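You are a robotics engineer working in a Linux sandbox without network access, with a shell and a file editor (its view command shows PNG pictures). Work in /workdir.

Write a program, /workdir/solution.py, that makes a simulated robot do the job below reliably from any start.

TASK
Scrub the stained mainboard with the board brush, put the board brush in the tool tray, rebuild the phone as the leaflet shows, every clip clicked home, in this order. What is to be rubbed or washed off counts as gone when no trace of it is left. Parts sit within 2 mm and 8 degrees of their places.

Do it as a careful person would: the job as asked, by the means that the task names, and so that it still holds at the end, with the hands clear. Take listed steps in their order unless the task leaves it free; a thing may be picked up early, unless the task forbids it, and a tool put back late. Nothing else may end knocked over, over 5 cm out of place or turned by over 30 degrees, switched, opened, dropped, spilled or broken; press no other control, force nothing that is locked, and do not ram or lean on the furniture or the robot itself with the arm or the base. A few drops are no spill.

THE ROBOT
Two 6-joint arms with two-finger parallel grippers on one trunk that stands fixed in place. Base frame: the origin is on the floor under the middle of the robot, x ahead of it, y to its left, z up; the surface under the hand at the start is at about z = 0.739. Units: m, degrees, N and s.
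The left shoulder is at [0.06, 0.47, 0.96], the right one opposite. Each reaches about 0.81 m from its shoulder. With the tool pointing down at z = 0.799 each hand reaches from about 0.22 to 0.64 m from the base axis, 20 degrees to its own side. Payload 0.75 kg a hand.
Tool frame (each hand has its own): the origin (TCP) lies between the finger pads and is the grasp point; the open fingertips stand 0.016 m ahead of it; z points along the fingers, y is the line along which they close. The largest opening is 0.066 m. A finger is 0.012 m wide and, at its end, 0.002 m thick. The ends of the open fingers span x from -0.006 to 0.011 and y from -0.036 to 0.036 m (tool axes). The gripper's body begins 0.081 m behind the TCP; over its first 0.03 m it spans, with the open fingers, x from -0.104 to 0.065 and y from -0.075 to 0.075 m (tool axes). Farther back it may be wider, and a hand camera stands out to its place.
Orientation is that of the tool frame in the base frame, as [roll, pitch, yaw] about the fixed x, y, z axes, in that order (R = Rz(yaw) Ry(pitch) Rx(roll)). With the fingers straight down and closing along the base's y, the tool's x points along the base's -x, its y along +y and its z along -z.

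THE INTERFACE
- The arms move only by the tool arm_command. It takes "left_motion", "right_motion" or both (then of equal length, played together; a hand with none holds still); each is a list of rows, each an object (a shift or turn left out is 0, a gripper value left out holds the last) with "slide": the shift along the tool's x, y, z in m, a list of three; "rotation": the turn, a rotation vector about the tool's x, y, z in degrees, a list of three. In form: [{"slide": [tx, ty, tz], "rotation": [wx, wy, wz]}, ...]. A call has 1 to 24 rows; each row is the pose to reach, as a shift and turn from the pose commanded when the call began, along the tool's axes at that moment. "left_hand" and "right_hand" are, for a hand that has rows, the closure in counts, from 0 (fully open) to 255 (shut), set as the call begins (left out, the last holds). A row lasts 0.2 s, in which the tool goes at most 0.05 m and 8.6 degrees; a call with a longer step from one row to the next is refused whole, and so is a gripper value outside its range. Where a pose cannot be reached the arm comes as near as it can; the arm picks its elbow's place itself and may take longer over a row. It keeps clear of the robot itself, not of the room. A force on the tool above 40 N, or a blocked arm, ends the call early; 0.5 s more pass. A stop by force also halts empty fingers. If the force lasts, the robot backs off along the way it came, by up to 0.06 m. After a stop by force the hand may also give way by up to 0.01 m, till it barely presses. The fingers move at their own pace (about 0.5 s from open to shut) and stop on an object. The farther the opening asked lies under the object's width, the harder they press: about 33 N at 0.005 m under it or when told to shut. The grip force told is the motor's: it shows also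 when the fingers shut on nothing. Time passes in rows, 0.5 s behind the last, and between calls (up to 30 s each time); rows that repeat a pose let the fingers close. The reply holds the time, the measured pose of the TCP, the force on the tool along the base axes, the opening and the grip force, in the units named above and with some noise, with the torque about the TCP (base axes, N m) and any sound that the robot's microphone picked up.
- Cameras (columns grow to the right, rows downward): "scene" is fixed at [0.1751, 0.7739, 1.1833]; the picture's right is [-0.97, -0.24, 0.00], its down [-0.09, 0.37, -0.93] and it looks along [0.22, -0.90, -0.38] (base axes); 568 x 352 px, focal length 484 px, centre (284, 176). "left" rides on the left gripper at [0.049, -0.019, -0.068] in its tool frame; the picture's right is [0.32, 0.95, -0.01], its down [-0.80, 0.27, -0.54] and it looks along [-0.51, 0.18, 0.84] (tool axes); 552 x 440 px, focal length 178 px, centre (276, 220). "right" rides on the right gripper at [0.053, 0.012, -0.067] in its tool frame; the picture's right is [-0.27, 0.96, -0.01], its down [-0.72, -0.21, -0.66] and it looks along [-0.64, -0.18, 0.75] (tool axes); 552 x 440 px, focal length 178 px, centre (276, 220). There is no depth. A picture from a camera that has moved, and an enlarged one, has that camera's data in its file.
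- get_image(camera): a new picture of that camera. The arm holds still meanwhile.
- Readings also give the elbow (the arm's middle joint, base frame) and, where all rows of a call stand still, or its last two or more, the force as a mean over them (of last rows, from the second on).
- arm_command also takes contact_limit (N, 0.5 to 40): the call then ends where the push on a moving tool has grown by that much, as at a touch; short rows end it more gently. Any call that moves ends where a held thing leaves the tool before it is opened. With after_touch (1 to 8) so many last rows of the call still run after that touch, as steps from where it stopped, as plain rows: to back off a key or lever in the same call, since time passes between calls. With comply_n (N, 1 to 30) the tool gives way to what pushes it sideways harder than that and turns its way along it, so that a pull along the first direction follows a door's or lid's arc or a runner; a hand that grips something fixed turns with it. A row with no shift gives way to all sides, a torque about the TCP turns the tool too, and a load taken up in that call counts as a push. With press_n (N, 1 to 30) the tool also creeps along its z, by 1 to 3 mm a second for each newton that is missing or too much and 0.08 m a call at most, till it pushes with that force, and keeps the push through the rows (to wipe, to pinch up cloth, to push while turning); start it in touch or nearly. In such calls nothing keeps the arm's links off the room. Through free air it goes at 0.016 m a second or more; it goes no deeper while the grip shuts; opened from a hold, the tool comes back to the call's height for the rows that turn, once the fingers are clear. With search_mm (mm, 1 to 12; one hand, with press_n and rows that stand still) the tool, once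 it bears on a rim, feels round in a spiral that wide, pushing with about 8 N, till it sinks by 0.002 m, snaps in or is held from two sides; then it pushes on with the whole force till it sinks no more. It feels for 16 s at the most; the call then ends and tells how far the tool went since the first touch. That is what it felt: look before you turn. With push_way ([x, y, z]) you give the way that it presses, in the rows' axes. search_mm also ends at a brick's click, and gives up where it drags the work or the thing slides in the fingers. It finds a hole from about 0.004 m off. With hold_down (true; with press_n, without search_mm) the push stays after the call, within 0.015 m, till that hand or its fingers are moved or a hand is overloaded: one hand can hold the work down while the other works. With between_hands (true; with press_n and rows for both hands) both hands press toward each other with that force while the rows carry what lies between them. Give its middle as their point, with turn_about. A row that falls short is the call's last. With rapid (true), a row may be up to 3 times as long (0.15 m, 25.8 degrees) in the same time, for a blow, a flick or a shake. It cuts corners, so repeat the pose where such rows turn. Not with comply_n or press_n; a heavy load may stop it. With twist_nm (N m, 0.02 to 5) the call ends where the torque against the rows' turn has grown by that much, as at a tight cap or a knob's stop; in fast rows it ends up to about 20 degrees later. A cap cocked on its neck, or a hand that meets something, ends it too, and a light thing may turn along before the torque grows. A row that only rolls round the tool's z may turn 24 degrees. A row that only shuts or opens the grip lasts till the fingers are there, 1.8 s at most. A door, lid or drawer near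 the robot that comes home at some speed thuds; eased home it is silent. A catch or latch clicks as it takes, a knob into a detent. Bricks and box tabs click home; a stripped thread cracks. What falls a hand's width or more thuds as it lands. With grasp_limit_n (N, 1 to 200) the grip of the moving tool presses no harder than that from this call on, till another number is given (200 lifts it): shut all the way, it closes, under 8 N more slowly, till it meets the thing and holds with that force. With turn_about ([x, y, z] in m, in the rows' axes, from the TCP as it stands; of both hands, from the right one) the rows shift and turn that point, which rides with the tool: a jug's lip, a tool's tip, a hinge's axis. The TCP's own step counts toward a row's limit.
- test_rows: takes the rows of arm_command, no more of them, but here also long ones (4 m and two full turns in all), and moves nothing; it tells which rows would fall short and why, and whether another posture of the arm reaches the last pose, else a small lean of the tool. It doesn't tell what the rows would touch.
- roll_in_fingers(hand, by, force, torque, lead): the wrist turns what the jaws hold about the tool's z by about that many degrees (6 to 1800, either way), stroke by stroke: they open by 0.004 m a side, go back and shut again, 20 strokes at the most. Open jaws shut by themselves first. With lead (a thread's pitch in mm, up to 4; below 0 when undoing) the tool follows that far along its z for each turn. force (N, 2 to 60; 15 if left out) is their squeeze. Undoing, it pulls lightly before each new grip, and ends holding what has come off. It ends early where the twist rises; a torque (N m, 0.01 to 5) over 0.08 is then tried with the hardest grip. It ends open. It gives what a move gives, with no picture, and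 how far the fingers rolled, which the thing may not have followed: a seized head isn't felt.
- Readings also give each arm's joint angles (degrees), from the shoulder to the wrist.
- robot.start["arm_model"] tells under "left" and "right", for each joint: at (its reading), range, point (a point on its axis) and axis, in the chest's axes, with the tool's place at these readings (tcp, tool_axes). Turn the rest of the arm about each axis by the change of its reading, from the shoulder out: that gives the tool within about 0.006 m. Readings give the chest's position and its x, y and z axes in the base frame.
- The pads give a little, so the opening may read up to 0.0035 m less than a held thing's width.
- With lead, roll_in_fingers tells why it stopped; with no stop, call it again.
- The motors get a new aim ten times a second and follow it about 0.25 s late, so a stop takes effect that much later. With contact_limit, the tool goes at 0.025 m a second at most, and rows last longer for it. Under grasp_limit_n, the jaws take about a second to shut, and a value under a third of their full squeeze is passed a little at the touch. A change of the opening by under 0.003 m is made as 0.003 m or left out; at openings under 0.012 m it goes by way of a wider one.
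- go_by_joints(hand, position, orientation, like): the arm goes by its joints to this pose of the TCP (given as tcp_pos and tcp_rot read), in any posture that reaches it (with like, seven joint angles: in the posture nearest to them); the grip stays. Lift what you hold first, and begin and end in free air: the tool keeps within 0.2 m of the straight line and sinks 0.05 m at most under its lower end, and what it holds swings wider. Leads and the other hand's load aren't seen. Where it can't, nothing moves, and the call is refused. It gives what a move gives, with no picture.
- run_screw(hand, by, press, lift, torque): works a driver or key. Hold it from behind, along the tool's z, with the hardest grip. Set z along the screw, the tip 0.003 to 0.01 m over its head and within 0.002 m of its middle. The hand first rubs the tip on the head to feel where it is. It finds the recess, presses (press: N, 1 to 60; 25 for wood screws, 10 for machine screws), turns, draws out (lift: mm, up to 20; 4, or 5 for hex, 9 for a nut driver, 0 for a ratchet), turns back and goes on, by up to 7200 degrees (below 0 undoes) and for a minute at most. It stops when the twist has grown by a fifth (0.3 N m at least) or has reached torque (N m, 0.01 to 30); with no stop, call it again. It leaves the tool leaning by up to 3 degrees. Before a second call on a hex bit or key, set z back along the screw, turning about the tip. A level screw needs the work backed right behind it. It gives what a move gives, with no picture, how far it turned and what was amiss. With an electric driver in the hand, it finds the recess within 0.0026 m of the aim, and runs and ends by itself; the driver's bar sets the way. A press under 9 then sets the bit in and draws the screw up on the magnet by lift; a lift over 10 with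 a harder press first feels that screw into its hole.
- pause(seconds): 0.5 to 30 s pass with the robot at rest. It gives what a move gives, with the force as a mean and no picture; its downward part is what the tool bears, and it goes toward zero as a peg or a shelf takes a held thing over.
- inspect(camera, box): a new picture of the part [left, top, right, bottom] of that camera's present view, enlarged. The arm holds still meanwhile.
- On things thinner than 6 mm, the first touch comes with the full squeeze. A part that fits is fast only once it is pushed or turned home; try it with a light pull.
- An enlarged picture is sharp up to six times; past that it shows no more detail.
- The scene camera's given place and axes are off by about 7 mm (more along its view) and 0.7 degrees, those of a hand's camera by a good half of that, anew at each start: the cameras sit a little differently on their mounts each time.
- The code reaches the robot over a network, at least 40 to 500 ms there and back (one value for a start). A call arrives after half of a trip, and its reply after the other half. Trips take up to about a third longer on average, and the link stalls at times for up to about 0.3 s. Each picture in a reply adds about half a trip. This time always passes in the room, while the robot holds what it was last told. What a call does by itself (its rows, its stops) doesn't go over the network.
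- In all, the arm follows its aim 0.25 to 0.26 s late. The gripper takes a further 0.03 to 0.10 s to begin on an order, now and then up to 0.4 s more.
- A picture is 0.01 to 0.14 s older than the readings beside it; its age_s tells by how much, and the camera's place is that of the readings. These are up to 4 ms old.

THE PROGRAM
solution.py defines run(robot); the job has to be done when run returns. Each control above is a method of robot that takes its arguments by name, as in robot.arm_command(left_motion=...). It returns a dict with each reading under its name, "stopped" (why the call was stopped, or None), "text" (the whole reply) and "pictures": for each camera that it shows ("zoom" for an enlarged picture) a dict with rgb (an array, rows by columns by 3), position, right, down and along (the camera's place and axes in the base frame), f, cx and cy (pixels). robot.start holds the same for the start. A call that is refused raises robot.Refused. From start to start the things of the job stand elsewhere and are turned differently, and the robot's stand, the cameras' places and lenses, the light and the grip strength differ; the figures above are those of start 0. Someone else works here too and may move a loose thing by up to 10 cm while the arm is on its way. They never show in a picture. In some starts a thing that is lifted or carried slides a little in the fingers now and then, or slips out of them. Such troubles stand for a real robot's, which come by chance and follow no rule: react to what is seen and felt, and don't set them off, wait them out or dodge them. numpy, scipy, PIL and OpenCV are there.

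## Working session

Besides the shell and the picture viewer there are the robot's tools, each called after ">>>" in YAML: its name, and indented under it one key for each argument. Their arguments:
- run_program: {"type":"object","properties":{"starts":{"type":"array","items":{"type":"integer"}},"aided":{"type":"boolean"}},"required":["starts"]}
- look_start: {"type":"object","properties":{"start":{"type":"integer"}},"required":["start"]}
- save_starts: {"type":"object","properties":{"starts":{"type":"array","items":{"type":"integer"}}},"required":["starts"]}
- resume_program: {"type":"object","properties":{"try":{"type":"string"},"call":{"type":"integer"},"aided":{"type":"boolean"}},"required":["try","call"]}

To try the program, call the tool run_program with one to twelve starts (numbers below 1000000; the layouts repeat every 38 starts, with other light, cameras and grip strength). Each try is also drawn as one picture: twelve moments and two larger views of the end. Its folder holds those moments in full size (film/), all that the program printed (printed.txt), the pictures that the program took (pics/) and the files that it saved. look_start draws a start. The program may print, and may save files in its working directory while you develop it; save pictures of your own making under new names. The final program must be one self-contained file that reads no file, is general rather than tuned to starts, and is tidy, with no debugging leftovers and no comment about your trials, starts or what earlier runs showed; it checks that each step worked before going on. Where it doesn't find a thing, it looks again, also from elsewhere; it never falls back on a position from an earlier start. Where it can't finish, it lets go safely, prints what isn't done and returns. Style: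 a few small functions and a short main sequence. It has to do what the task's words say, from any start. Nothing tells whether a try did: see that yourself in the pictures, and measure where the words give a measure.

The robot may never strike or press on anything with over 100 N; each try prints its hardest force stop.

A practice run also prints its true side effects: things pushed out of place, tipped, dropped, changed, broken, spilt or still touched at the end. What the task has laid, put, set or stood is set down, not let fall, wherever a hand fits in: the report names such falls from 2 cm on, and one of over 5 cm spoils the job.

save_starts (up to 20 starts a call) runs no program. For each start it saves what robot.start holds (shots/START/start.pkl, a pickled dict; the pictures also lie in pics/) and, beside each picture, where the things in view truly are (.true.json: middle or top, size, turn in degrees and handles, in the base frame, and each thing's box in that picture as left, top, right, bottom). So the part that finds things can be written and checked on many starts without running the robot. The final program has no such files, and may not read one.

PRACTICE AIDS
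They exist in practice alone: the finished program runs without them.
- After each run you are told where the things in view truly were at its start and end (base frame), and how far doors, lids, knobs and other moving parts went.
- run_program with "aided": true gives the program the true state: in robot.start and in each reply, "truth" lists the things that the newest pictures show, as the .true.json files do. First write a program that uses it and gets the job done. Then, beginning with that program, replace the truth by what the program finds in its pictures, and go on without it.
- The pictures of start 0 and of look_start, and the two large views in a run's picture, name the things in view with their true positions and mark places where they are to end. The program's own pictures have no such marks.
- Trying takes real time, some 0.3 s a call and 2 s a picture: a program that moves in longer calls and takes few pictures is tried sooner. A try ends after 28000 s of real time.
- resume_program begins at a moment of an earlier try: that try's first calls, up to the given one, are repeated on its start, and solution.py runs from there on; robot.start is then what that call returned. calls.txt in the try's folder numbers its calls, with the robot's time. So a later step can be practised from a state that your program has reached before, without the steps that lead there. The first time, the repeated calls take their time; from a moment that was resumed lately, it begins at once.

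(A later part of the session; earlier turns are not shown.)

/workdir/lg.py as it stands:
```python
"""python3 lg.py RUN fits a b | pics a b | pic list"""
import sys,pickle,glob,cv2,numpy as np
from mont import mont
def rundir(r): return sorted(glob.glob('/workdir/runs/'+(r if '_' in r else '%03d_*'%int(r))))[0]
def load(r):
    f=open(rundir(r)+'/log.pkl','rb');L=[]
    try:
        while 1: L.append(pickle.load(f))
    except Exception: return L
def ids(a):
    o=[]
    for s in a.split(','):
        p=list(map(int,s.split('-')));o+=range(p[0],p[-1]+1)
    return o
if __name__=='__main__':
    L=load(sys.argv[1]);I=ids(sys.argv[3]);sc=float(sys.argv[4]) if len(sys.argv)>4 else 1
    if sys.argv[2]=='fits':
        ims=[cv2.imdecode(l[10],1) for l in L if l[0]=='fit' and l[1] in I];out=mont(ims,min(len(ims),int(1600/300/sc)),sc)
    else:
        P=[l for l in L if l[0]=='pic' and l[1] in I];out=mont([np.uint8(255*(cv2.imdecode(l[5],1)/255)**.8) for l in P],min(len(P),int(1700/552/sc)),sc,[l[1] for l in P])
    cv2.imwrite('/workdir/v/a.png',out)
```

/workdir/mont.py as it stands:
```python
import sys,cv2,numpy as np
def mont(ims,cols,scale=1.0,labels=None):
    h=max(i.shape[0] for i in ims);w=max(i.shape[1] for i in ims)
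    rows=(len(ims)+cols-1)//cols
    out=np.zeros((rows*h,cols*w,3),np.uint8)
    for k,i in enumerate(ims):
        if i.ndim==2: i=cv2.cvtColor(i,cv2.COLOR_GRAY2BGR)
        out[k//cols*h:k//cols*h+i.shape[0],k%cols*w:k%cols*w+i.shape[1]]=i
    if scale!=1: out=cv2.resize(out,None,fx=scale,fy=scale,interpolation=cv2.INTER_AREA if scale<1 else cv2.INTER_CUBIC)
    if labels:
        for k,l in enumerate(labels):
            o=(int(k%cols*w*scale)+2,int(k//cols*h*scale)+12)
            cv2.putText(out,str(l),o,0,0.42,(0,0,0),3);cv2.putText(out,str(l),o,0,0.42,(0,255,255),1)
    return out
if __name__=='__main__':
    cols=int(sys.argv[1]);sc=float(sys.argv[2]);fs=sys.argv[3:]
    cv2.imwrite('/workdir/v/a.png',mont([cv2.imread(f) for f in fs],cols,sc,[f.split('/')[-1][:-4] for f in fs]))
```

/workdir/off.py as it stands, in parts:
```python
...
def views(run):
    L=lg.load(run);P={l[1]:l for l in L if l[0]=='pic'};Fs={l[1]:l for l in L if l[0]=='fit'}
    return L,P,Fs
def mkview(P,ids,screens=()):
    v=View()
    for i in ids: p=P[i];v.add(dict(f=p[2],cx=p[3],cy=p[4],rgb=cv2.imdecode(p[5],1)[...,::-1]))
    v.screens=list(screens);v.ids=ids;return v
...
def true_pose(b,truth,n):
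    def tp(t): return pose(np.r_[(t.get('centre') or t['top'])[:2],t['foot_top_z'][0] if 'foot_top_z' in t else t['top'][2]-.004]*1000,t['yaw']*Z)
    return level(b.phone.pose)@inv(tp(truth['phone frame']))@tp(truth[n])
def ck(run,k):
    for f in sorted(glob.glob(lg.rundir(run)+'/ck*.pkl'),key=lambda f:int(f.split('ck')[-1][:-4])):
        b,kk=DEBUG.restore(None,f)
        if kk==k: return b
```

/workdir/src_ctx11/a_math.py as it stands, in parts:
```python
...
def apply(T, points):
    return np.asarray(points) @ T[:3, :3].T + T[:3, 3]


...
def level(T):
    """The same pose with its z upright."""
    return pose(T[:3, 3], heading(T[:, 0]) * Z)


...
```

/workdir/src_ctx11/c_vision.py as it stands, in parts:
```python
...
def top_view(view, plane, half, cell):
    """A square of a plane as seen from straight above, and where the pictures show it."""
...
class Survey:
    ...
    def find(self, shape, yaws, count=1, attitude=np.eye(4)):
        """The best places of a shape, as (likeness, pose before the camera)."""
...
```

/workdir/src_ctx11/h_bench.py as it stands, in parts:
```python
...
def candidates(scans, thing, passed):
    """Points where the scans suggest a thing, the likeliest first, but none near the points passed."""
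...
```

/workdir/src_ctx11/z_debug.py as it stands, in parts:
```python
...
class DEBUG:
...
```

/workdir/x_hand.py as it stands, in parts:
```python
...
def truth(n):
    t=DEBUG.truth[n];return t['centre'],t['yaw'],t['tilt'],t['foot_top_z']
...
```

```bash
cd /workdir; cat t30.py | head -40; python3 t30.py 040 "back cover" | cut -c1-170
```

```text
"""all picks of a run: python3 t30.py RUNprefix [name] [bad]"""
from off import *
import sys,re,glob
for d in sorted(glob.glob('runs/'+sys.argv[1]+'*')):
    L=lg.load(d[5:]);M={l[1]:l for l in L if l[0]=='move'};ks=sorted(M)
    lines=[(int(re.match(r'\[(\d+)',l)[1]),l.split('] ',1)[1].strip()) for l in open(d+'/log.txt') if re.match(r'\[\d+ \d+s\]',l)]
    for i,(n,l) in enumerate(lines):
        if l.startswith('plan'): plan=l;feel=''
        if l.startswith('FEEL'): feel=re.search(r'(-?\d+\.\d+) lean',l)[1]
        if l.startswith('before'): low=re.search(r'low (\S+)',l)[1];bv=np.array(re.search(r'\[(.*?)\]',l)[1].split(),float)
        if l.startswith('SHUT'):
            if len(sys.argv)>2 and not re.search(sys.argv[2],l): continue
            a,b=M[ks[ks.index(n)-1]],M[n];u=spin(hand_angles(a[6])[0]*Z)[:3,:3]
            mv=(apply(b[6],TIP)-apply(a[6],TIP))@u
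            out='ok'
            for n2,l2 in lines[i:]:
                if l2.startswith('TROUBLE'): out='+%d '%(n2-n)+re.sub(r'stopped in row \d+ \(\w+ hand\): the held thing ','',l2[8:])[:30];break
                if l2.startswith(('MISFIT','INSPECT','CHECKP')): break
            if len(sys.argv)>3 and out=='ok': continue
            print(d.split('start')[1],n,l[5:].replace(' camera','').replace('board ','')[:30],'lean%d'%round(hand_angles(a[6])[1]),'S' if 'STOP' in plan else 'D','feel',feel,'low',low,'y%.1f'%bv[1],'mv',*['%.1f'%v for v in mv],'L %.1f %.1f'%tuple((a[3]-a[4])[1:3]),out)
76 2120 back cover 47.9 of 49.4 lean-11 D feel  low -1.65 y-0.9 mv 0.5 -0.1 -0.3 L -1.1 -0.3 +5 left the tool; the commanded p
76 2156 back cover 51.5 of 49.4 lean-9 D feel  low -1.62 y-0.4 mv -0.3 -0.7 -0.0 L -0.3 -0.4 ok
76 2542 back cover 48.4 of 49.4 lean25 D feel  low -0.10 y-0.4 mv -1.3 -3.5 0.7 L -1.6 -0.4 ok
77 2455 back cover 48.0 of 49.4 lean-24 D feel  low -1.52 y-0.1 mv 0.2 0.8 0.6 L -1.6 -0.5 +29 the back cover is not to be se
77 2561 back cover 48.0 of 49.4 lean20 D feel  low 0.09 y0.2 mv -0.7 -0.5 -1.0 L -0.2 -1.6 +30 the back cover is not to be se
77 2628 back cover 31.6 of 33.4 lean24 D feel  low -0.08 y-0.3 mv -1.0 3.3 0.7 L -1.4 -0.9 +44 the back cover is not to be se
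77 2705 back cover 31.6 of 33.4 lean26 D feel  low -0.42 y0.3 mv 0.7 -1.1 0.2 L -1.5 -0.8 +40 the back cover is not to be se
77 2780 back cover 0.0 of 33.4 lean25 D feel  low 0.19 y0.5 mv 0.3 0.3 0.7 L -2.5 -0.2 +0 the fingers missed the back co
79 3054 back cover 47.8 of 49.4 lean28 D feel  low -1.26 y-1.1 mv -0.0 -1.3 -1.8 L -1.3 -0.5 +5 the back cover is not to be se
79 3105 back cover 48.1 of 49.4 lean29 D feel  low -0.96 y-0.1 mv -0.5 -0.9 -0.3 L -1.4 -0.5 ok
80 2450 back cover 0.0 of 33.4 lean29 S feel  low -1.58 y0.5 mv 2.2 0.6 4.1 L -1.3 -0.7 +0 the fingers missed the back co
80 2519 back cover 31.5 of 33.4 lean-30 S feel  low -1.30 y-0.2 mv -0.3 0.4 0.2 L -1.3 -0.6 ok
81 4147 back cover 31.7 of 33.4 lean19 D feel  low -0.26 y-0.1 mv -0.3 -5.5 -0.4 L 0.3 -0.3 +3 left the tool; the commanded p
81 4205 back cover 48.1 of 49.4 lean-1 S feel  low 0.03 y-0.7 mv 0.4 0.1 0.3 L -1.2 0.3 +2 left the tool; the commanded p
81 4263 back cover 0.0 of 33.4 lean16 D feel  low 0.25 y-0.2 mv -0.0 0.1 -0.0 L 0.0 0.0 +0 the fingers missed the back co
81 4318 back cover 48.2 of 49.4 lean-1 S feel  low -0.08 y1.9 mv -1.6 -2.9 -0.4 L 0.3 -0.2 ok
81 4356 back cover 31.7 of 33.4 lean15 D feel -1.08 low 0.01 y2.8 mv -0.4 1.6 0.1 L -0.0 -0.4 +17 left the tool; the commanded p
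81 4447 back cover 31.9 of 33.4 lean21 D feel  low -0.56 y-0.1 mv 0.2 -0.0 0.8 L -2.4 -0.7 +43 the back cover is not to be se
81 4520 back cover 31.7 of 33.4 lean15 D feel -0.75 low 0.13 y0.3 mv -0.4 -0.8 0.1 L -0.3 -0.7 +26 the back cover is not to be se
86 2837 back cover 48.1 of 49.4 lean26 D feel  low -1.28 y0.3 mv -0.6 -0.2 -0.6 L -1.5 -0.0 ok
87 2345 back cover 48.0 of 49.4 lean-30 D feel  low -0.77 y-0.4 mv 0.1 -0.0 -0.1 L -1.4 -0.5 +4 the back cover is not to be se
87 2420 back cover 48.0 of 49.4 lean14 D feel -0.54 low -0.00 y2.9 mv 1.8 -0.3 0.0 L -0.2 -0.5 +66 the back cover is not to be se
87 2516 back cover 48.0 of 49.4 lean15 D feel -0.33 low -0.01 y2.7 mv 0.1 1.0 -0.1 L -0.3 -0.4 +65 the back cover is not to be se
87 2612 back cover 48.0 of 49.4 lean15 D feel -0.30 low 0.16 y1.4 mv 0.1 0.0 -0.1 L -0.4 -0.4 ok
89 3109 back cover 48.3 of 49.4 lean14 D feel  low -1.94 y-0.3 mv 1.2 -0.7 -1.4 L -0.6 -0.2 ok
90 2610 back cover 31.5 of 33.4 lean10 S feel  low -0.93 y0.6 mv -0.5 4.9 -0.3 L 0.2 -0.5 ok
90 2650 back cover 31.7 of 33.4 lean26 D feel 0.31 low -0.39 y-0.4 mv -0.2 0.9 0.1 L -0.2 0.3 +44 the back cover is not to be se
90 2752 back cover 0.0 of 33.4 lean-25 D feel  low 0.72 y-0.1 mv -0.4 0.0 0.6 L -1.5 -0.2 +0 the fingers missed the back co
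90 2792 back cover 0.0 of 49.4 lean34 D feel  low 0.26 y-0.4 mv 1.4 -0.2 1.9 L -1.6 -0.8 +0 the fingers missed the back co
90 2843 back cover 0.8 of 49.4 lean-30 D feel  low 0.49 y0.3 mv -2.0 -2.7 7.6 L 0.0 0.0 +0 the fingers missed the back co
90 2892 back cover 48.1 of 49.4 lean34 D feel  low 0.45 y1.0 mv -1.3 -0.9 -2.6 L -0.3 -1.2 ok
96 2846 back cover 48.0 of 49.4 lean-16 D feel  low -1.48 y-0.5 mv -0.5 -0.6 0.6 L -2.3 -0.5 +28 the back cover is not to be se
96 2907 back cover 0.0 of 49.4 lean11 D feel  low 0.31 y0.1 mv 2.0 -0.3 4.2 L 0.0 0.0 +0 the fingers missed the back co
96 2938 back cover 0.0 of 33.4 lean16 D feel  low 0.80 y-0.2 mv 0.6 -0.7 0.6 L -1.3 -0.5 +0 the fingers missed the back co
96 2973 back cover 0.0 of 33.4 lean10 D feel  low 0.43 y-0.7 mv 0.4 1.9 3.6 L -2.4 -0.5 +0 the fingers missed the back co
96 3003 back cover 0.0 of 49.4 lean-16 D feel  low 0.21 y-0.0 mv -0.1 -0.6 2.1 L -2.4 -0.5 +0 the fingers missed the back co
96 3035 back cover 0.0 of 33.4 lean-15 D feel  low 0.10 y-0.9 mv 1.3 2.3 1.0 L -2.4 -0.6 +0 the fingers missed the back co
97 7878 back cover 0.0 of 33.4 lean25 S feel  low -1.40 y-0.1 mv -0.1 1.0 0.9 L -1.4 -0.4 +0 the fingers missed the back co
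97 7955 back cover 31.5 of 33.4 lean25 S feel  low -0.78 y0.4 mv -0.2 0.4 -0.5 L -1.7 -0.5 ok
97 7993 back cover 17.0 of 49.4 lean-30 D feel -1.09 low 0.53 y0.5 mv -0.6 0.0 1.4 L -1.2 -0.4 +3 the back cover left the tool
97 8021 back cover 48.0 of 49.4 lean29 D feel -0.68 low -0.07 y-1.6 mv 0.2 2.8 -0.6 L -0.3 -0.4 ok
97 8308 back cover 48.0 of 49.4 lean35 D feel  low 0.55 y-0.5 mv 0.1 -0.3 0.1 L -1.3 -0.6 ok
97 8623 back cover 0.0 of 49.4 lean-34 D feel  low 0.49 y1.0 mv 0.3 -2.0 0.6 L -1.5 -0.7 +0 the fingers missed the back co
```

```bash
cd /workdir; for n in "link ribbon" "board shield" "fingerprint" "back cover" "bezel" "loudsp"; do echo "== $n"; grep -h "END.*$n" runs/040*/log.txt | sed 's/.*END [a-z ]*//; s/want.*//; s/  */ /g; s/tilt /t/' | tr '\n' ' '; echo; done; python3 t32.py 040 bezel 400 | cut -c1-420
```

```text
== link ribbon
[ 26.2 -28.2 6. 179. ] t0  [ 26.1 -29.1 6. 0. ] t0  [ 26.4 -29. 6. 180. ] t0  [183.2 145. -7. 50. ] t0  [ 25.6 -27.7 7. 179. ] t0  [ 26.4 -27.4 6. 2. ] t0  [ 25.6 -27.9 6. 0. ] t0  [ 224.2 -85.9 -7. -168. ] t0  [ 25.7 -27.9 6. 180. ] t0  [ 26.2 -28.3 6. 180. ] t0  [ 26.2 -28. 6. -179. ] t0  [ 26.7 -28.2 6. 0. ] t0  
== board shield
[-41.5 0.3 7. -2. ] t0  [-41.2 0.1 7. 0. ] t0  [-41.6 0.2 7. -1. ] t0  [-42.2 -0.2 6. -1. ] t0  [-42.1 1. 7. -1. ] t0  [-41.8 0.7 6. -1. ] t0  [-42.6 0.4 6. 0. ] t0  [-42.3 -0.6 6. 3. ] t0  [-42.5 -0.4 7. -1. ] t0  [-41.8 -0.5 6. -1. ] t0  [-41.6 -0.6 7. 1. ] t0  [-41.6 0.5 6. 3. ] t0  
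== fingerprint
[-35.2 -0.1 8. 26. ] t0  [-93.5 71. -20. -60. ] t180  [-35.5 0.2 8. 23. ] t0  [-35.8 0.1 8. -36. ] t0  [-35.5 0.3 8. 57. ] t0  [-35.4 0.2 8. 101. ] t0  [-36.5 0.3 8. -47. ] t0  [-35.2 -0.3 8. -1. ] t0  [ -35.8 -0.7 8. -151. ] t0  [-35.4 -0.2 8. 51. ] t0  [-35.8 -0.9 8. -49. ] t0  [-35.5 0.5 8. -93. ] t0  
== back cover
[ 210.6 199.3 -4. -171. ] t0  [-0. 0. 8. 1.] t0  [ 0. 0. 10. -3.] t0  [ 0. 0. 8. -1.] t0  [ 2. -150.3 -20. 141. ] t0  [-180.4 -41. -20. 122. ] t0  [0. 0. 8. 0.] t0  [-0. 0. 8. 0.] t0  [-0. 0. 8. 0.] t0  [-0. 0. 9. 1.] t0  [ 0. 0. 9. -2.] t0  [3. 6.6 8. 0. ] t1  
== bezel
[ 281.6 162.4 -16. -170. ] t82  [-56. 21.5 10. 1. ] t0  [ -58.6 -148.1 -20. 48. ] t90  [-55.7 22. 10. 177. ] t0  [-51.4 30.6 9. 168. ] t2  [-55.4 25.7 9. 180. ] t2  [-56. 22.1 10. 169. ] t0  [ -55. 21.9 10. -130. ] t0  [-56.4 22.1 10. -1. ] t0  [-149.3 -107. -20. -137. ] t0  [-176.9 -80.5 -20. 148. ] t0  [-22.5 -43.1 0. 0. ] t151  
== loudsp
[ 63.5 18. 3. 179. ] t0  [ 63.8 18.2 3. 179. ] t0  [63.1 18.3 3. 0. ] t0  [ 62.3 17.7 3. 180. ] t0  [ 62.5 18.6 3. -178. ] t0  [63. 19.2 3. 0. ] t0  [62.2 18.5 3. 0. ] t0  [ 63.3 18.5 3. -180. ] t0  [63. 18.8 3. -1. ] t0  [62.5 18.5 3. 0. ] t0  [ 62.6 18.6 3. -180. ] t0  [62.9 18.1 3. -1. ] t0  
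112 camera !bezel
76 camera H2739(-0.2,0,2.5,0.2) M.8(0.3,-0.5,1.7 t0 y0/1) h1.8 PC17 M.8(0.2,-0.1,0.4 t0 y0/1)
77 camera !was !slip !was !slip !bezel
79 camera H3259(0.4,-0.1,3.4,-0.1) M.8(0.3,0.1,1.3 t0 y-0/-1) h1.6 PC17 M.8(0.1,0.1,0.1 t0 y-2/-3)
80 camera H2675(-0.3,-0.1,3.5,-0.2) M.7(0.6,-0.3,-0.2 t1 y-0/0) h0.0 P27 M.8(2.3,-0.1,-0.2 t1 y-4/-4) h0.1 D M.8(1.9,1.3,-0.2 t1 y-10/-10) h0.1 D M.8(-0.3,1.1,-0.3 t1 y-3/-3) h-0.0 P27 M.8(-0.5,1.6,-0.3 t1 y-3/-3) h0.0 D M.8(0.1,1.5,-0.2 t1 y-1/0) h0.0 D M.7(-0.1,-0.3,-0.2 t1 y-0/0) h0.0 P27 M.8(0.2,1.0,-0.4 t1 y0/0) h-1.1 D M.8(3.3,1.7,-0.2 t1 y-9/-9) h-0.0 D !home H3030(0.2,-0.1,3.2,0.1) M.8(0.1,0,-0.1 t1
81 camera H4622(0.2,0.1,2.8,-0.1) M.7(-0.3,-0.9,-0.4 t1 y-0/0) h-0.3 P27 M.7(-0.3,-0.1,-0.5 t1 y-0/0) h-0.2 P27 M.7(-0.4,1.5,-0.3 t1 y0/0) h-0.0 D M.7(-0.4,1.7,-0.4 t1 y-0/0) h0.0 D M.7(0.7,-0.4,-0.7 t1 y0/0) h0.0 P27 M.7(0.7,0.3,-0.4 t1 y0/0) h0.1 D M.7(0.7,-0.9,-0.7 t1 y-0/0) h0.7 D M.7(0.7,-1.0,-0.6 t1 y-0/0) h-0.0 D M.7(0.1,-0.7,-0.9 t1 y-0/0) h-0.1 P27 !home H4973(-0.3,-0.4,2.1,-0.1) M.7(0,-0.5,-0.4 t1
86 camera H3023(0.2,0.2,3.0,0) M.8(-0.1,-0.2,1.3 t1 y-0/-1) h1.5 PC12 M.8(0,0.1,0 t1 y-11/-11) h0.2 D M.8(-0.1,0.1,0 t1 y-11/-11) h-0.1 D M.8(-0.1,0.1,0 t1 y-11/-11) h-0.2 D M.8(0,0.1,0 t1 y-11/-11) h-0.1 D M.8(-0.1,0.1,0 t1 y-11/-11) h0.2 D M.8(0,0.1,0 t1 y-11/-11) h-0.0 D M.8(0,0.1,0 t1 y-11/-11) h-0.0 D M.8(-0.1,0.1,0 t1 y-11/-11) h0.1 D !home M.8(-0.1,0.1,0 t1 y-11/-11) h0.1 D M.8(-0.1,0.1,0 t1 y-11/-11
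87 camera H2787(-0.4,0.3,3.1,0.1) M.8(0.3,0.3,1.4 t0 y2/1) h1.2 PC12 M.3(2.2,-3.1,0.4 t0 y23/-40) !seat M.3(1.9,-2.4,0.3 t1 y29/-40) !seat M.3(2.2,-3.1,0.4 t0 y23/-40) !seat M.3(1.9,-2.2,0.4 t1 y31/-40) !seat M.3(2.5,-3.1,0.3 t0 y23/-40) !seat M.3(2.0,-2.1,0.4 t1 y31/-40) !seat
89 camera H3244(-0.3,0.1,2.6,-0.2) M.8(-0.3,0,1.0 t0 y-0/-1) h0.9 PC17 M.8(0,0.1,-0.1 t0 y-0/-1)
90 camera !was !was !was !was !freely !was
96 camera !was !was !was !was !was !was
97 camera !was !was !was
```

```bash
cd /workdir; ls runs/040_start112/room* runs/040_start80/room* | head -30; python3 - <<'E'
import cv2,glob,numpy as np
ims=[]
for d in sorted(glob.glob('runs/040*')):
    f=sorted(glob.glob(d+'/room*.png'),key=lambda f:int(f.split('room')[1][:-4]))
    ims.append(cv2.resize(cv2.imread(f[min(len(f)-1,len(f)*2//3)]),(300,300)))
cv2.imwrite('v/a.png',np.vstack([np.hstack(ims[i:i+4]) for i in (0,4,8)]))
E
```

```text
runs/040_start112/room1230.png
runs/040_start112/room1479.png
runs/040_start112/room1587.png
runs/040_start112/room1892.png
runs/040_start112/room195.png
runs/040_start112/room2237.png
runs/040_start112/room2253.png
runs/040_start112/room2269.png
runs/040_start112/room2285.png
runs/040_start112/room2301.png
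runs/040_start112/room2317.png
runs/040_start112/room2339.png
runs/040_start112/room898.png
runs/040_start80/room1095.png
runs/040_start80/room1265.png
runs/040_start80/room1405.png
runs/040_start80/room1447.png
runs/040_start80/room1564.png
runs/040_start80/room1609.png
runs/040_start80/room170.png
runs/040_start80/room1967.png
runs/040_start80/room2014.png
runs/040_start80/room2422.png
runs/040_start80/room2466.png
runs/040_start80/room2482.png
runs/040_start80/room2498.png
runs/040_start80/room2540.png
runs/040_start80/room2556.png
runs/040_start80/room2572.png
runs/040_start80/room2594.png
```

View /workdir/v/a.png

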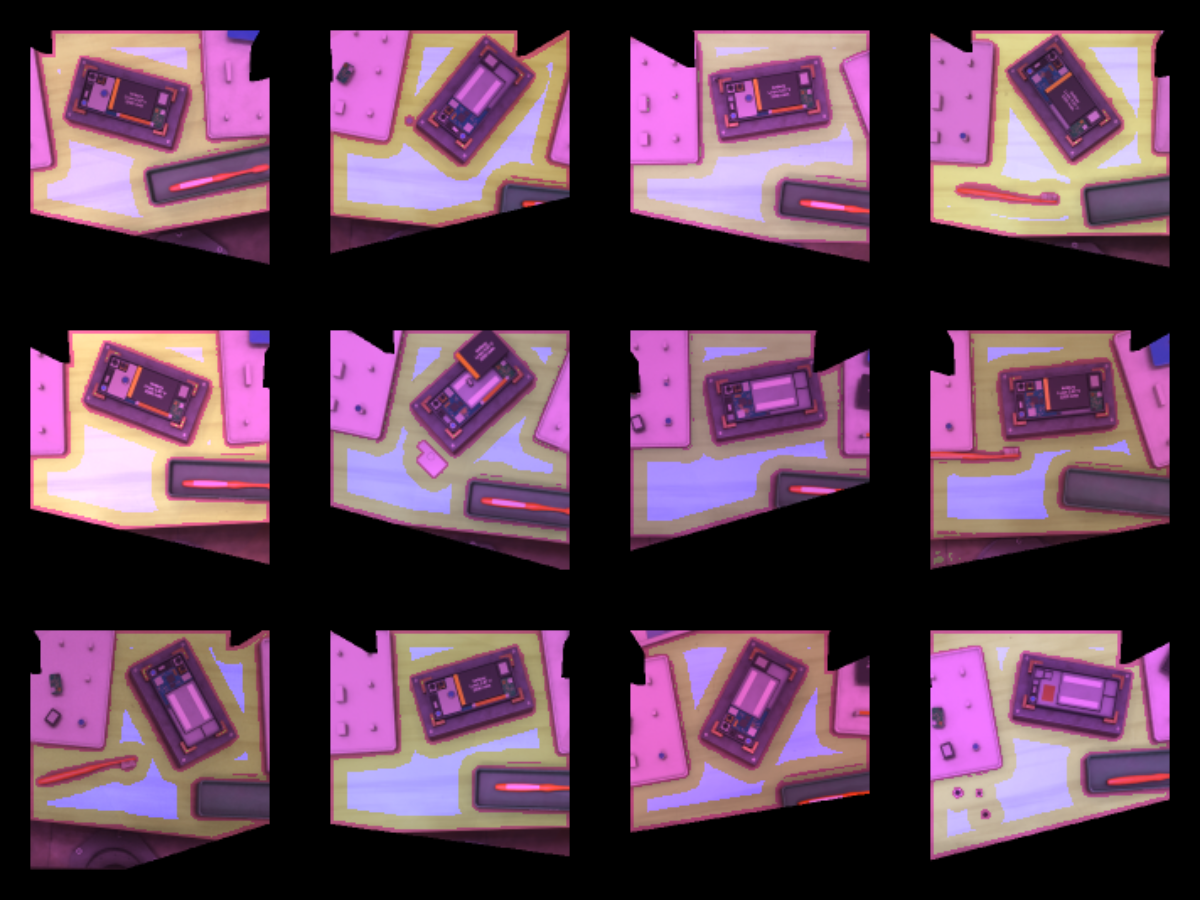

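```bash
cd /workdir; cat t31.py; python3 t31.py 2>&1 | head -40; cat ed.py
```

```text
"""joint motion in calls whose command is unchanged"""
from off import *
import sys,pickle
R=[]
for d in sorted(glob.glob('runs/'+sys.argv[1]+'*')):
    M=[l for l in lg.load(d[5:]) if l[0]=='move']
    for a,b in zip(M,M[1:]):
        if a[2]==b[2] and abs(a[3]-b[3]).max()<1e-6:
            centre=Arm.SAG@Arm.levers(a[4])
            R.append(np.r_[a[3]-a[4]-centre,b[4]-a[4],a[9],b[9],b[7]-a[7],b[1]-a[1]])
R=np.array(R);np.save('/tmp/R31.npy',R)
for nm,k in (('shut',R[:,13]<R[:,12]-1),('open',R[:,13]>R[:,12]+1)):
    r=R[k];print(nm,len(r),'sd',r[:,6:12].std(0),'still',(abs(r[:,6:12]).max(1)<.06).mean())
    for j in range(6):
        e=np.quantile(r[:,j],[0,.05,.15,.3,.5,.7,.85,.95,1]);print('  j%d'%(j+1),*['%.2f:%.2f(%.2f)'%(r[m,j].mean(),r[m,6+j].mean(),r[m,6+j].std()) for lo,hi in zip(e,e[1:]) for m in [(r[:,j]>=lo)&(r[:,j]<=hi)]])
Traceback (most recent call last):
  File "/workdir/t31.py", line 5, in <module>
    for d in sorted(glob.glob('runs/'+sys.argv[1]+'*')):
                                      ~~~~~~~~^^^
IndexError: list index out of range
def sub(f,a,b,n=1):
    f='/workdir/src/'+f.replace('.py','')+'.py' if '/' not in f else f
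    s=open(f).read()
    assert s.count(a)>=1,('missing',f,a[:60])
    assert n==0 or s.count(a)==n,('count',s.count(a),f,a[:60])
    open(f,'w').write(s.replace(a,b))
def cut(f,a,b,new):
    """replace from the start of a up to (not including) b; b=None -> to the end"""
    f='/workdir/src/'+f.replace('.py','')+'.py' if '/' not in f else f
    s=open(f).read();assert s.count(a)==1,('count',s.count(a),a[:60]);i=s.index(a);j=len(s) if b is None else s.index(b,i+1)
    open(f,'w').write(s[:i]+new+s[j:])
```

```bash
cd /workdir; python3 - <<'E'
import numpy as np
np.set_printoptions(precision=2,suppress=True)
R=np.load('/tmp/R31.npy')
for nm,k in (('shut',R[:,13]<R[:,12]-1),('open',R[:,13]>R[:,12]+1)):
    r=R[k];print(nm,len(r),'sd',r[:,6:12].std(0),'still',(abs(r[:,6:12]).max(1)<.06).mean())
    for j in range(6):
        e=np.quantile(r[:,j],[0,.05,.15,.3,.5,.7,.85,.95,1]);print('  j%d'%(j+1),*['%.2f:%.2f(%.2f)'%(r[m,j].mean(),r[m,6+j].mean(),r[m,6+j].std()) for lo,hi in zip(e,e[1:]) for m in [(r[:,j]>=lo)&(r[:,j]<=hi)]])
E
```

```text
shut 518 sd [0.07 0.12 0.12 0.22 0.25 0.2 ] still 0.04826254826254826
  j1 -0.16:-0.01(0.05) -0.05:-0.00(0.08) -0.02:-0.00(0.08) -0.00:0.01(0.07) 0.01:-0.00(0.04) 0.04:0.02(0.11) 0.09:0.02(0.06) 0.20:0.01(0.03)
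  j2 -1.03:-0.21(0.14) -0.83:-0.15(0.15) -0.44:-0.03(0.06) 0.06:-0.01(0.03) 0.62:0.04(0.07) 0.94:0.08(0.09) 1.11:0.08(0.10) 1.55:0.12(0.13)
  j3 -0.63:-0.05(0.13) -0.34:-0.07(0.16) -0.16:-0.02(0.18) -0.05:-0.01(0.10) 0.00:-0.01(0.09) 0.05:0.00(0.08) 0.19:-0.01(0.11) 0.47:0.03(0.11)
  j4 -0.48:-0.30(0.26) -0.25:-0.21(0.25) -0.13:-0.04(0.17) -0.04:-0.03(0.13) 0.04:0.03(0.17) 0.13:0.08(0.17) 0.25:0.18(0.18) 0.47:0.28(0.21)
  j5 -0.75:-0.31(0.31) -0.35:-0.18(0.27) -0.21:-0.10(0.19) -0.11:-0.06(0.16) -0.01:0.04(0.17) 0.11:0.06(0.20) 0.24:0.14(0.22) 0.46:0.32(0.25)
  j6 -0.47:-0.35(0.22) -0.25:-0.11(0.16) -0.09:-0.04(0.11) 0.00:-0.00(0.10) 0.08:0.01(0.14) 0.16:0.03(0.17) 0.29:0.12(0.17) 0.58:0.34(0.32)
open 490 sd [0.04 0.09 0.13 0.17 0.25 0.13] still 0.08775510204081632
  j1 -0.17:-0.02(0.06) -0.05:-0.00(0.05) -0.01:-0.01(0.02) -0.00:-0.00(0.03) 0.01:0.00(0.04) 0.03:0.00(0.04) 0.06:-0.00(0.02) 0.15:0.01(0.05)
  j2 -1.13:-0.13(0.17) -0.79:-0.05(0.10) 0.01:-0.00(0.02) 0.59:0.02(0.04) 0.90:0.04(0.07) 1.04:0.06(0.09) 1.26:0.03(0.07) 1.51:0.02(0.05)
  j3 -0.68:-0.04(0.10) -0.43:-0.06(0.20) -0.28:-0.04(0.11) -0.21:-0.00(0.08) -0.07:-0.02(0.12) 0.08:-0.04(0.15) 0.32:0.01(0.07) 0.51:0.04(0.19)
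  j4 -0.41:-0.20(0.15) -0.17:-0.11(0.19) -0.07:-0.03(0.13) -0.01:-0.02(0.12) 0.02:-0.01(0.13) 0.11:0.03(0.17) 0.19:0.06(0.16) 0.33:0.16(0.28)
  j5 -0.61:-0.21(0.43) -0.40:-0.11(0.22) -0.26:-0.04(0.26) -0.11:0.03(0.22) 0.00:-0.00(0.21) 0.10:0.07(0.21) 0.21:0.08(0.21) 0.46:0.15(0.30)
  j6 -0.39:-0.18(0.26) -0.19:-0.06(0.19) -0.06:-0.00(0.12) -0.00:-0.01(0.06) 0.06:0.00(0.05) 0.14:0.00(0.06) 0.24:0.03(0.10) 0.51:0.16(0.20)
```

```bash
cd /workdir; for s in 76 89 96 97; do echo $s; grep -h CHECKP runs/040_start$s/log.txt | sed 's/CHECKPOINT//; s/ [a-z ]* cpu/ c/' | tr '\n' ' '; echo; ls -l --time-style=+%H:%M runs/040_start$s/ck*.pkl | sort -k6 | awk '{printf "%s ",$6}'; echo; done
```

```text
76
[169 163s]  0 c 25 [249 320s]  1 c 44 [302 383s]  2 c 51 [434 542s]  3 c 61 [542 662s]  4 c 67 [634 776s]  5 c 74 [795 970s]  6 c 95 [923 1125s]  7 c 115 [1047 1276s]  8 c 124 [1203 1462s]  9 c 135 [1455 1763s]  10 c 154 [1566 1889s]  11 c 165 [1668 2012s]  12 c 174 [1769 2147s]  13 c 188 [2087 2497s]  14 c 215 [2672 3209s]  15 c 257 [2792 3354s]  end 
15:56 16:00 16:01 16:04 16:06 16:07 16:11 16:14 16:17 16:20 16:25 16:27 16:29 16:32 16:38 16:53 16:56 
89
[173 169s]  0 c 25 [274 373s]  1 c 47 [616 774s]  2 c 108 [939 1164s]  3 c 129 [1169 1403s]  4 c 139 [1507 1765s]  5 c 157 [1794 2085s]  6 c 179 [1978 2314s]  7 c 204 [2070 2422s]  8 c 212 [2234 2611s]  9 c 222 [2482 2911s]  10 c 243 [2645 3082s]  11 c 256 [2783 3239s]  12 c 267 [2912 3398s]  13 c 281 [3076 3602s]  14 c 289 [3179 3734s]  15 c 302 [3295 3879s]  end 
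15:55 16:01 16:07 16:14 16:18 16:25 16:31 16:35 16:37 16:41 16:46 16:49 16:52 16:55 16:59 17:02 17:04 
96
[169 176s]  0 c 24 [309 480s]  1 c 47 [365 549s]  2 c 54 [1197 1489s]  3 c 122 [1359 1685s]  4 c 131 [1452 1802s]  5 c 136 [1593 2014s]  6 c 174 [1732 2174s]  7 c 188 [1926 2370s]  8 c 196 [2031 2505s]  9 c 204 [2196 2711s]  10 c 217 [2430 2992s]  11 c 234 [2537 3130s]  12 c 246 [2687 3309s]  13 c 261 [2803 3455s]  14 c 268 [3038 3768s]  15 c 288 [3303 4103s]  end 
15:55 16:03 16:04 16:20 16:24 16:26 16:30 16:33 16:37 16:39 16:43 16:48 16:51 16:55 16:58 17:03 17:09 
97
[169 194s]  0 c 25 [345 538s]  1 c 53 [1163 1601s]  2 c 158 [1960 2734s]  3 c 242 [2104 2917s]  4 c 249 [2339 3238s]  5 c 264 [4866 6994s]  6 c 669 [6222 9056s]  7 c 894 [6328 9197s]  8 c 904 [6456 9378s]  9 c 916 [6652 9645s]  10 c 933 [6896 9936s]  11 c 951 [7009 10093s]  12 c 962 [7640 10962s]  13 c 1013 [7841 11241s]  14 c 1023 [8626 12379s]  15 c 1084 [9151 13096s]  end 
15:57 16:05 16:21 16:39 16:42 16:47 17:44 18:14 18:17 18:20 18:24 18:29 18:31 18:44 18:47 19:03 19:12 
```

```bash
cd /workdir; cat > t35.py <<'E'
"""rank of the true place among the survey's candidates, for every part"""
from off import *
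import sys
for d in sorted(glob.glob('runs/'+sys.argv[1]+'*')):
    b=ck(d[5:],0);truth=DEBUG.truth;out=[]
    for p in b.parts+[b.brush]:
        if len(sys.argv)>2 and sys.argv[2] not in p.name: continue
        if p.name not in truth: out.append(p.name[:6]+':?');continue
        T=true_pose(b,truth,p.name);F=sorted((f for s in b.scans for f in s.find(p)),key=first,reverse=True)
        good=[l for l,G in F if norm((G[:3,3]-T[:3,3])[:2])<14];bad=[l for l,G in F if norm((G[:3,3]-T[:3,3])[:2])>=14]
        C=candidates(b.scans,p,[]);r=[i for i,c in enumerate(C) if norm((c-T[:3,3])[:2])<14]
        if not r or r[0]>0 or len(sys.argv)>2: out.append('%s:%s %.2f/%.2f %s'%(p.name[:9],r[:1],good[0] if good else 0,bad[0],np.round(T[:2,3])))
    print(d[-3:],*out,sep=' | ')
E
time python3 t35.py 040
```

```text
Still running in the background as job /tmp/bash_jobs.1000/5b69c15e79a1 (pid 11785).
```

```bash
cat /tmp/bash_jobs.1000/5b69c15e79a1/stdout; top -bn1 | head -12
```

```text
top - 20:01:36 up 12:16,  0 users,  load average: 1.00, 0.90, 0.54
Tasks: 82 total, 2 running, 80 sleep, 0 d-sleep, 0 stopped, 0 zombie
%Cpu(s): 47.6 us,  0.0 sy,  0.0 ni, 47.6 id,  0.0 wa,  0.0 hi,  2.4 si,  2.4 st 
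MiB Mem :   3984.7 total,   3033.1 free,    697.0 used,    554.5 buff/cache     
MiB Swap:      0.0 total,      0.0 free,      0.0 used.   3287.7 avail Mem 

  PID USER      PR  NI    VIRT    RES    SHR S  %CPU  %MEM     TIME+ COMMAND
11788 agent     20   0  802556 343060  49192 R 104.1   8.4   9:38.18 python3.13
    1 root      10 -10   67528  15180  10136 S   0.0   0.4   5:02.60 process_a+
    2 root      20   0       0      0      0 S   0.0   0.0   0:00.01 kthreadd
    3 root      20   0       0      0      0 S   0.0   0.0   0:00.00 pool_work+
    4 root       0 -20       0      0      0 I   0.0   0.0   0:00.00 kworker/R+
```

```bash
cd /workdir; kill -INT 11788; sleep 2; cat /tmp/bash_jobs.1000/5b69c15e79a1/stdout; tail -5 /tmp/bash_jobs.1000/5b69c15e79a1/stderr
```

```text
112 | main came:[1] 0.62/0.69 [539. 195.]
t76 | main came:[2] 0.62/0.71 [383. 182.]
t77 | coin moto:[2] 0.70/0.76 [500. 116.] | main came:[3] 0.48/0.80 [356.  97.]
t79 | main came:[1] 0.69/0.79 [459. 393.]
t80
t81 | main came:[1] 0.64/0.74 [441. 212.]
KeyboardInterrupt

real	9m50.154s
user	9m37.862s
sys	0m4.819s
```

```bash
cd /workdir; grep -h "SHUT board brush" runs/040*/log.txt | sed 's/.*brush //' | sort | uniq -c | tr '\n' ';'; echo; for s in 79 87 89; do grep -h "INSPECT.*brush" runs/040_start$s/log.txt | head -5 | cut -c1-150; done; cat lg.py | head -40; timeout 100 python3 -u - <<'E'
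from off import *
for s in (79,87,89):
    for k in (0,2):
        b=ck('040_start%d'%s,k);print(s,DEBUG.truth['board brush'])
E
```

```text
      2 10.1 of 13.0;      1 11.6 of 13.0;      1 11.8 of 13.0;      1 12.0 of 13.0;      1 12.4 of 13.0;      6 12.5 of 13.0;      4 12.7 of 13.0;      1 13.3 of 13.0;      3 9.4 of 10.2;      5 9.5 of 10.2;      2 9.6 of 10.2;      3 9.7 of 10.2;
[192 256s] INSPECT 20 board brush h280 score 1.42 like 0.71 [351.2  62.5  -1.5] off 2 tilt 2 yaw -95 true [353.  62.] 0 -96.0
[198 267s] INSPECT 21 board brush h134 score 1.42 like 0.71 [350.1  63.4  -0.6] off 1 tilt 2 yaw -95 true [353.  62.] 0 -96.0
[287 456s] INSPECT 36 board brush h134 score 1.09 like 0.58 [347.   64.1  -6.3] off 4 tilt 33 yaw -94 true [345.  64.] 90 -94.0
[300 473s] INSPECT 37 board brush h280 score 1.05 like 0.58 [341.1  69.2  -8. ] off 5 tilt 4 yaw -97 true [345.  64.] 90 -94.0
[306 484s] INSPECT 38 board brush h134 score 1.03 like 0.52 [347.3  63.9  -6.7] off 7 tilt 33 yaw -95 true [345.  64.] 90 -94.0
[190 232s] INSPECT 20 board brush h280 score 1.35 like 0.64 [370.3 140.9   0.6] off 2 tilt 2 yaw -95 true [372. 144.] 0 -94.0
[196 242s] INSPECT 21 board brush h134 score 1.38 like 0.67 [370.4 140.7  -0.9] off 1 tilt 1 yaw -95 true [372. 144.] 0 -94.0
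[288 425s] INSPECT 36 board brush h134 score 1.39 like 0.67 [369.2 139.1  -0.4] off 2 tilt 2 yaw -94 true [371. 143.] 0 -94.0
[331 480s] INSPECT 43 board brush h134 score 1.06 like 0.54 [397.8 139.2 -12.3] off 29 tilt 7 yaw -92 true [401. 139.] 90 -87.0
[344 496s] INSPECT 44 board brush h280 score 1.06 like 0.56 [396.5 139.7  -9.5] off 5 tilt 7 yaw -92 true [401. 139.] 90 -87.0
[194 213s] INSPECT 21 board brush h280 score 1.32 like 0.71 [344.5  71.7  -0.5] off 3 tilt 8 yaw -80 true [337.  76.] 0 -79.0
[200 222s] INSPECT 22 board brush h134 score 1.32 like 0.71 [343.9  72.7  -0.5] off 1 tilt 7 yaw -80 true [337.  76.] 0 -79.0
[290 391s] INSPECT 37 board brush h134 score 1.11 like 0.6 [354.9  80.7 -13.4] off 14 tilt 8 yaw -73 true [348.  80.] 90 -78.0
[303 406s] INSPECT 38 board brush h280 score 1.09 like 0.59 [353.9  82.9 -10.3] off 7 tilt 13 yaw -72 true [348.  80.] 90 -78.0
[312 420s] INSPECT 39 board brush h280 score 0.75 like 0.47 [340.8 141.6  -6. ] off 7 tilt 16 yaw 109 true [348.  80.] 90 -78.0
"""python3 lg.py RUN fits a b | pics a b | pic list"""
import sys,pickle,glob,cv2,numpy as np
from mont import mont
def rundir(r): return sorted(glob.glob('/workdir/runs/'+(r if '_' in r else '%03d_*'%int(r))))[0]
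def load(r):
    f=open(rundir(r)+'/log.pkl','rb');L=[]
    try:
        while 1: L.append(pickle.load(f))
    except Exception: return L
def ids(a):
    o=[]
    for s in a.split(','):
        p=list(map(int,s.split('-')));o+=range(p[0],p[-1]+1)
    return o
if __name__=='__main__':
    L=load(sys.argv[1]);I=ids(sys.argv[3]);sc=float(sys.argv[4]) if len(sys.argv)>4 else 1
    if sys.argv[2]=='fits':
        ims=[cv2.imdecode(l[10],1) for l in L if l[0]=='fit' and l[1] in I];out=mont(ims,min(len(ims),int(1600/300/sc)),sc)
    else:
        P=[l for l in L if l[0]=='pic' and l[1] in I];out=mont([np.uint8(255*(cv2.imdecode(l[5],1)/255)**.8) for l in P],min(len(P),int(1700/552/sc)),sc,[l[1] for l in P])
    cv2.imwrite('/workdir/v/a.png',out)
79 {'name': 'board brush', 'centre': [0.353, 0.062, 0.758], 'size': [0.179, 0.015, 0.016], 'yaw': -96.0, 'tilt': 0, 'foot_top_z': [0.75, 0.766]}
79 {'name': 'board brush', 'centre': [0.345, 0.064, 0.756], 'size': [0.179, 0.015, 0.016], 'yaw': -94.0, 'tilt': 90, 'foot_top_z': [0.748, 0.765]}
87 {'name': 'board brush', 'centre': [0.372, 0.144, 0.742], 'size': [0.179, 0.015, 0.016], 'yaw': -94.0, 'tilt': 0, 'foot_top_z': [0.734, 0.75]}
87 {'name': 'board brush', 'centre': [0.401, 0.139, 0.74], 'size': [0.179, 0.015, 0.016], 'yaw': -87.0, 'tilt': 90, 'foot_top_z': [0.732, 0.749]}
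89 {'name': 'board brush', 'centre': [0.337, 0.076, 0.75], 'size': [0.179, 0.015, 0.016], 'yaw': -79.0, 'tilt': 0, 'foot_top_z': [0.742, 0.758]}
89 {'name': 'board brush', 'centre': [0.348, 0.08, 0.749], 'size': [0.179, 0.015, 0.016], 'yaw': -78.0, 'tilt': 90, 'foot_top_z': [0.74, 0.757]}
```

```bash
cd /workdir; timeout 100 python3 -u - <<'E'
from off import *
from mont import mont
ims=[]
for s,ns in ((79,(21,36)),(87,(43,)),(89,(37,))):
    L,P,F=views('040_start%d'%s)
    for n in ns:
        f=F[n]
        for ids,scr,eye in zip(f[3],f[4],f[5]):
            v=mkview(P,ids);T=level(f[7]);T[2,3]=P[ids[0]][11]+7
            im,sh=top_view(v,inv(eye)@T,100,.25)
            ims.append(np.uint8(255*((im[320:480,:,::-1]-12).clip(0,255)/255)**.8));print(s,n,np.round(apply(inv(T),eye[:3,3])))
cv2.imwrite('v/a.png',np.vstack([np.hstack(ims[i:i+2]) for i in range(0,8,2)]))
E
```

```text
79 21 [-82.  21. 229.]
79 21 [  8. -85. 228.]
79 36 [  69. -104.  226.]
79 36 [126.  25. 222.]
87 43 [-76. -13. 241.]
87 43 [  24. -112.  240.]
89 37 [  26. -135.  225.]
89 37 [124. -38. 222.]
```

View /workdir/v/a.png

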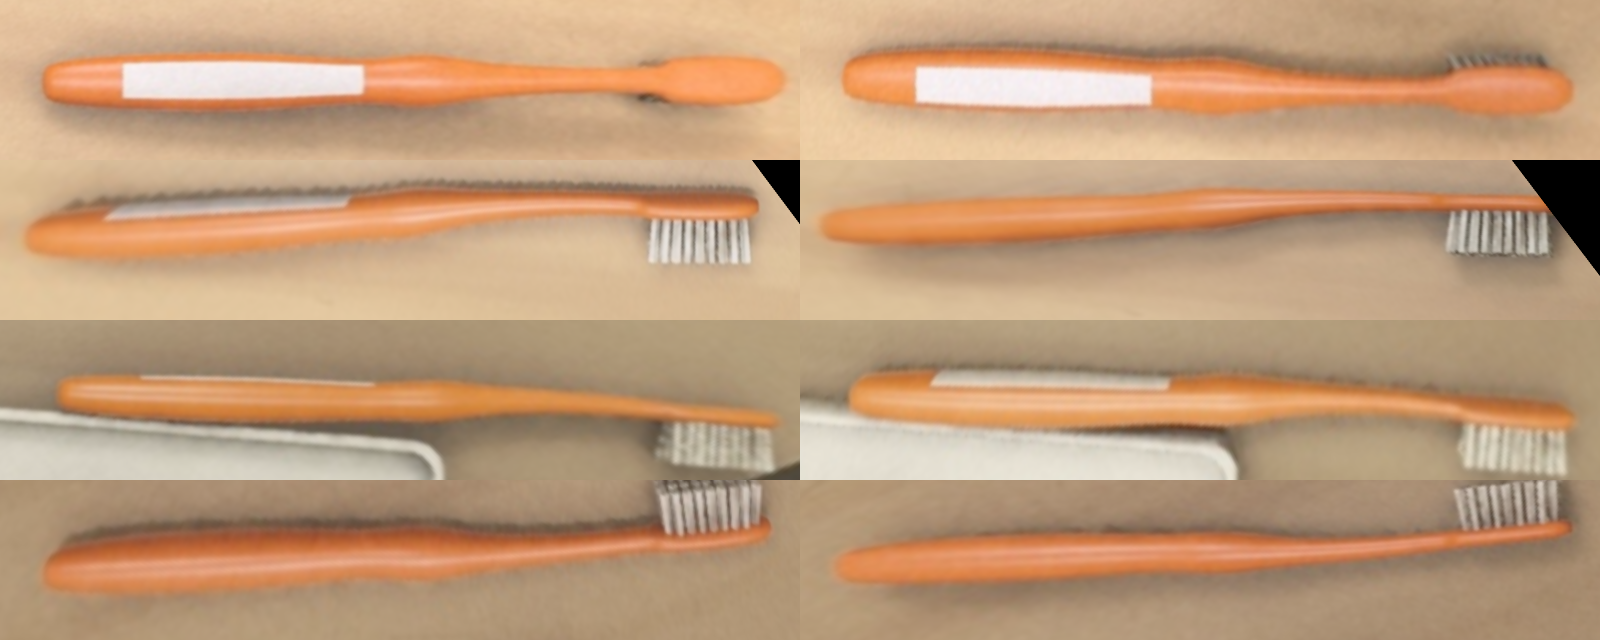

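```bash
cd /workdir; timeout 100 python3 t32.py 040 cover 330 | cut -c1-350
```

```text
112 back !place !place !place !place !place !place
76 back !slip H2215(-0.1,0.3,3.0,0) M.8(-0.2,0,-0.7 t1 y-0/-2) h0.1 P27 M.8(-0.4,0.1,-0.7 t1 y-0/-2) h-0.7 P27 M.8(-0.1,0.1,-1.1 t1 y-0/-2) h-1.0 P27 M.8(-0.4,0.1,-1.1 t1 y-0/-2) h-0.7 P27 M.8(-0.4,0.1,-1.2 t0 y-0/-2) h-1.0 P27 M.8(-0.3,-0.1,-1.1 t0 y-0/-3) h-0.9 P27 M.8(-0.3,0.3,-1.4 t0 y-0/-3) h-1.0 P27 M.8(-0.4,0.1,-1.5 t0 y-0/-3) h-
77 back !fingers !was !fingers !fingers !fingers !cover
79 back !fingers H3143(0,0.3,5.7,0.1) M.8(0,-0.2,0.5 t0 y-0/-1) h-1.1 PC17 M.8(0,0,-1.8 t0 y-0/-1)
80 back !cover !place !place !place !place !place
81 back !slip !slip !cover !slip H4475(-0.2,-0.1,4.9,0.4) !fingers !fingers
86 back H2883(0.1,-0.2,4.1,-0.1) M.8(-0.5,-0.6,0.1 t0 y-0/-1) h-0.2 PC12 M.8(0.1,0,-1.6 t0 y-0/0)
87 back !fingers !was H2458(-1.5,0.3,3.2,0.2) !fingers H2565(2.1,-1.5,5.4,-0.2) !fingers H2641(-0.1,-0.2,3.1,-0.1) M.8(-0.3,0,-0.1 t1 y-0/0) h0.0 PC17 M.8(-0.1,0.1,-1.6 t0 y0/0)
89 back H3135(-0.2,0.1,5.5,-0.1) M.8(-0.7,0.3,-1.0 t1 y-0/0) h-0.9 PC12 M.8(-0.1,-0.1,-1.4 t0 y-0/0)
90 back !fingers !was !cover !cover !cover H2926(0.1,0,3.6,0) M.8(-1.2,-0.6,0.6 t1 y-0/1) h-4.7 M.8(1.5,-0.1,-2.3 t0 y0/1) h-5.0 M.8(2.2,1.1,-3.6 t0 y0/1) !seat
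96 back !fingers !cover !cover !cover !cover !cover
97 back !cover !was !tool H8067(0.4,-0.2,2.2,-0.1) M.8(0.3,0.4,-2.1 t0 y-0/0) h-1.1 P27 M.8(0.3,-0.3,-0.8 t1 y-0/0) h-0.7 P27 M.8(0.4,0.2,-0.8 t0 y-0/0) h-1.2 P27 M.8(-0.2,0.4,-1.5 t1 y-0/0) h-2.0 M.8(0.2,1.4,-1.7 t0 y0/0) h-1.0 D M.8(0.6,-0.1,-1.0 t1 y-0/0) h-2.3 M.8(-0.1,0.3,-2.2 t1 y-0/0) !seat H8344(-0.1,-0.4,2.5,-0.1) M.8(0.3,0.3,-
```

```bash
cd /workdir; timeout 100 python3 -u - <<'E'
from off import *
ims=[]
for s,ns in ((79,(36,)),(87,(43,))):
    L,P,F=views('040_start%d'%s);b=ck('040_start%d'%s,2);T=true_pose(b,DEBUG.truth,'board brush')
    for n in ns:
        f=F[n]
        for ids,scr,eye in zip(f[3],f[4],f[5]):
            v=mkview(P,ids);T[2,3]=P[ids[0]][11]+7
            im,sh=top_view(v,inv(eye)@T,100,.125)
            im=np.ascontiguousarray(np.uint8(255*((im[680:920,:,::-1]-12).clip(0,255)/255)**.8));print(s,n,np.round(apply(inv(T),eye[:3,3])))
            for x in range(0,1600,80): im[::4,x]=(255,0,0);cv2.putText(im,str(x//8-100),(x+2,12),0,.4,(0,0,0))
            for y in range(0,240,40): im[y,::6]=(255,0,0)
            ims.append(im)
cv2.imwrite('v/a.png',np.vstack(ims[1:3]))
E
```

```text
79 36 [  68. -102.  226.]
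79 36 [127.  26. 222.]
87 43 [-83.  -6. 241.]
87 43 [   8. -114.  240.]
```

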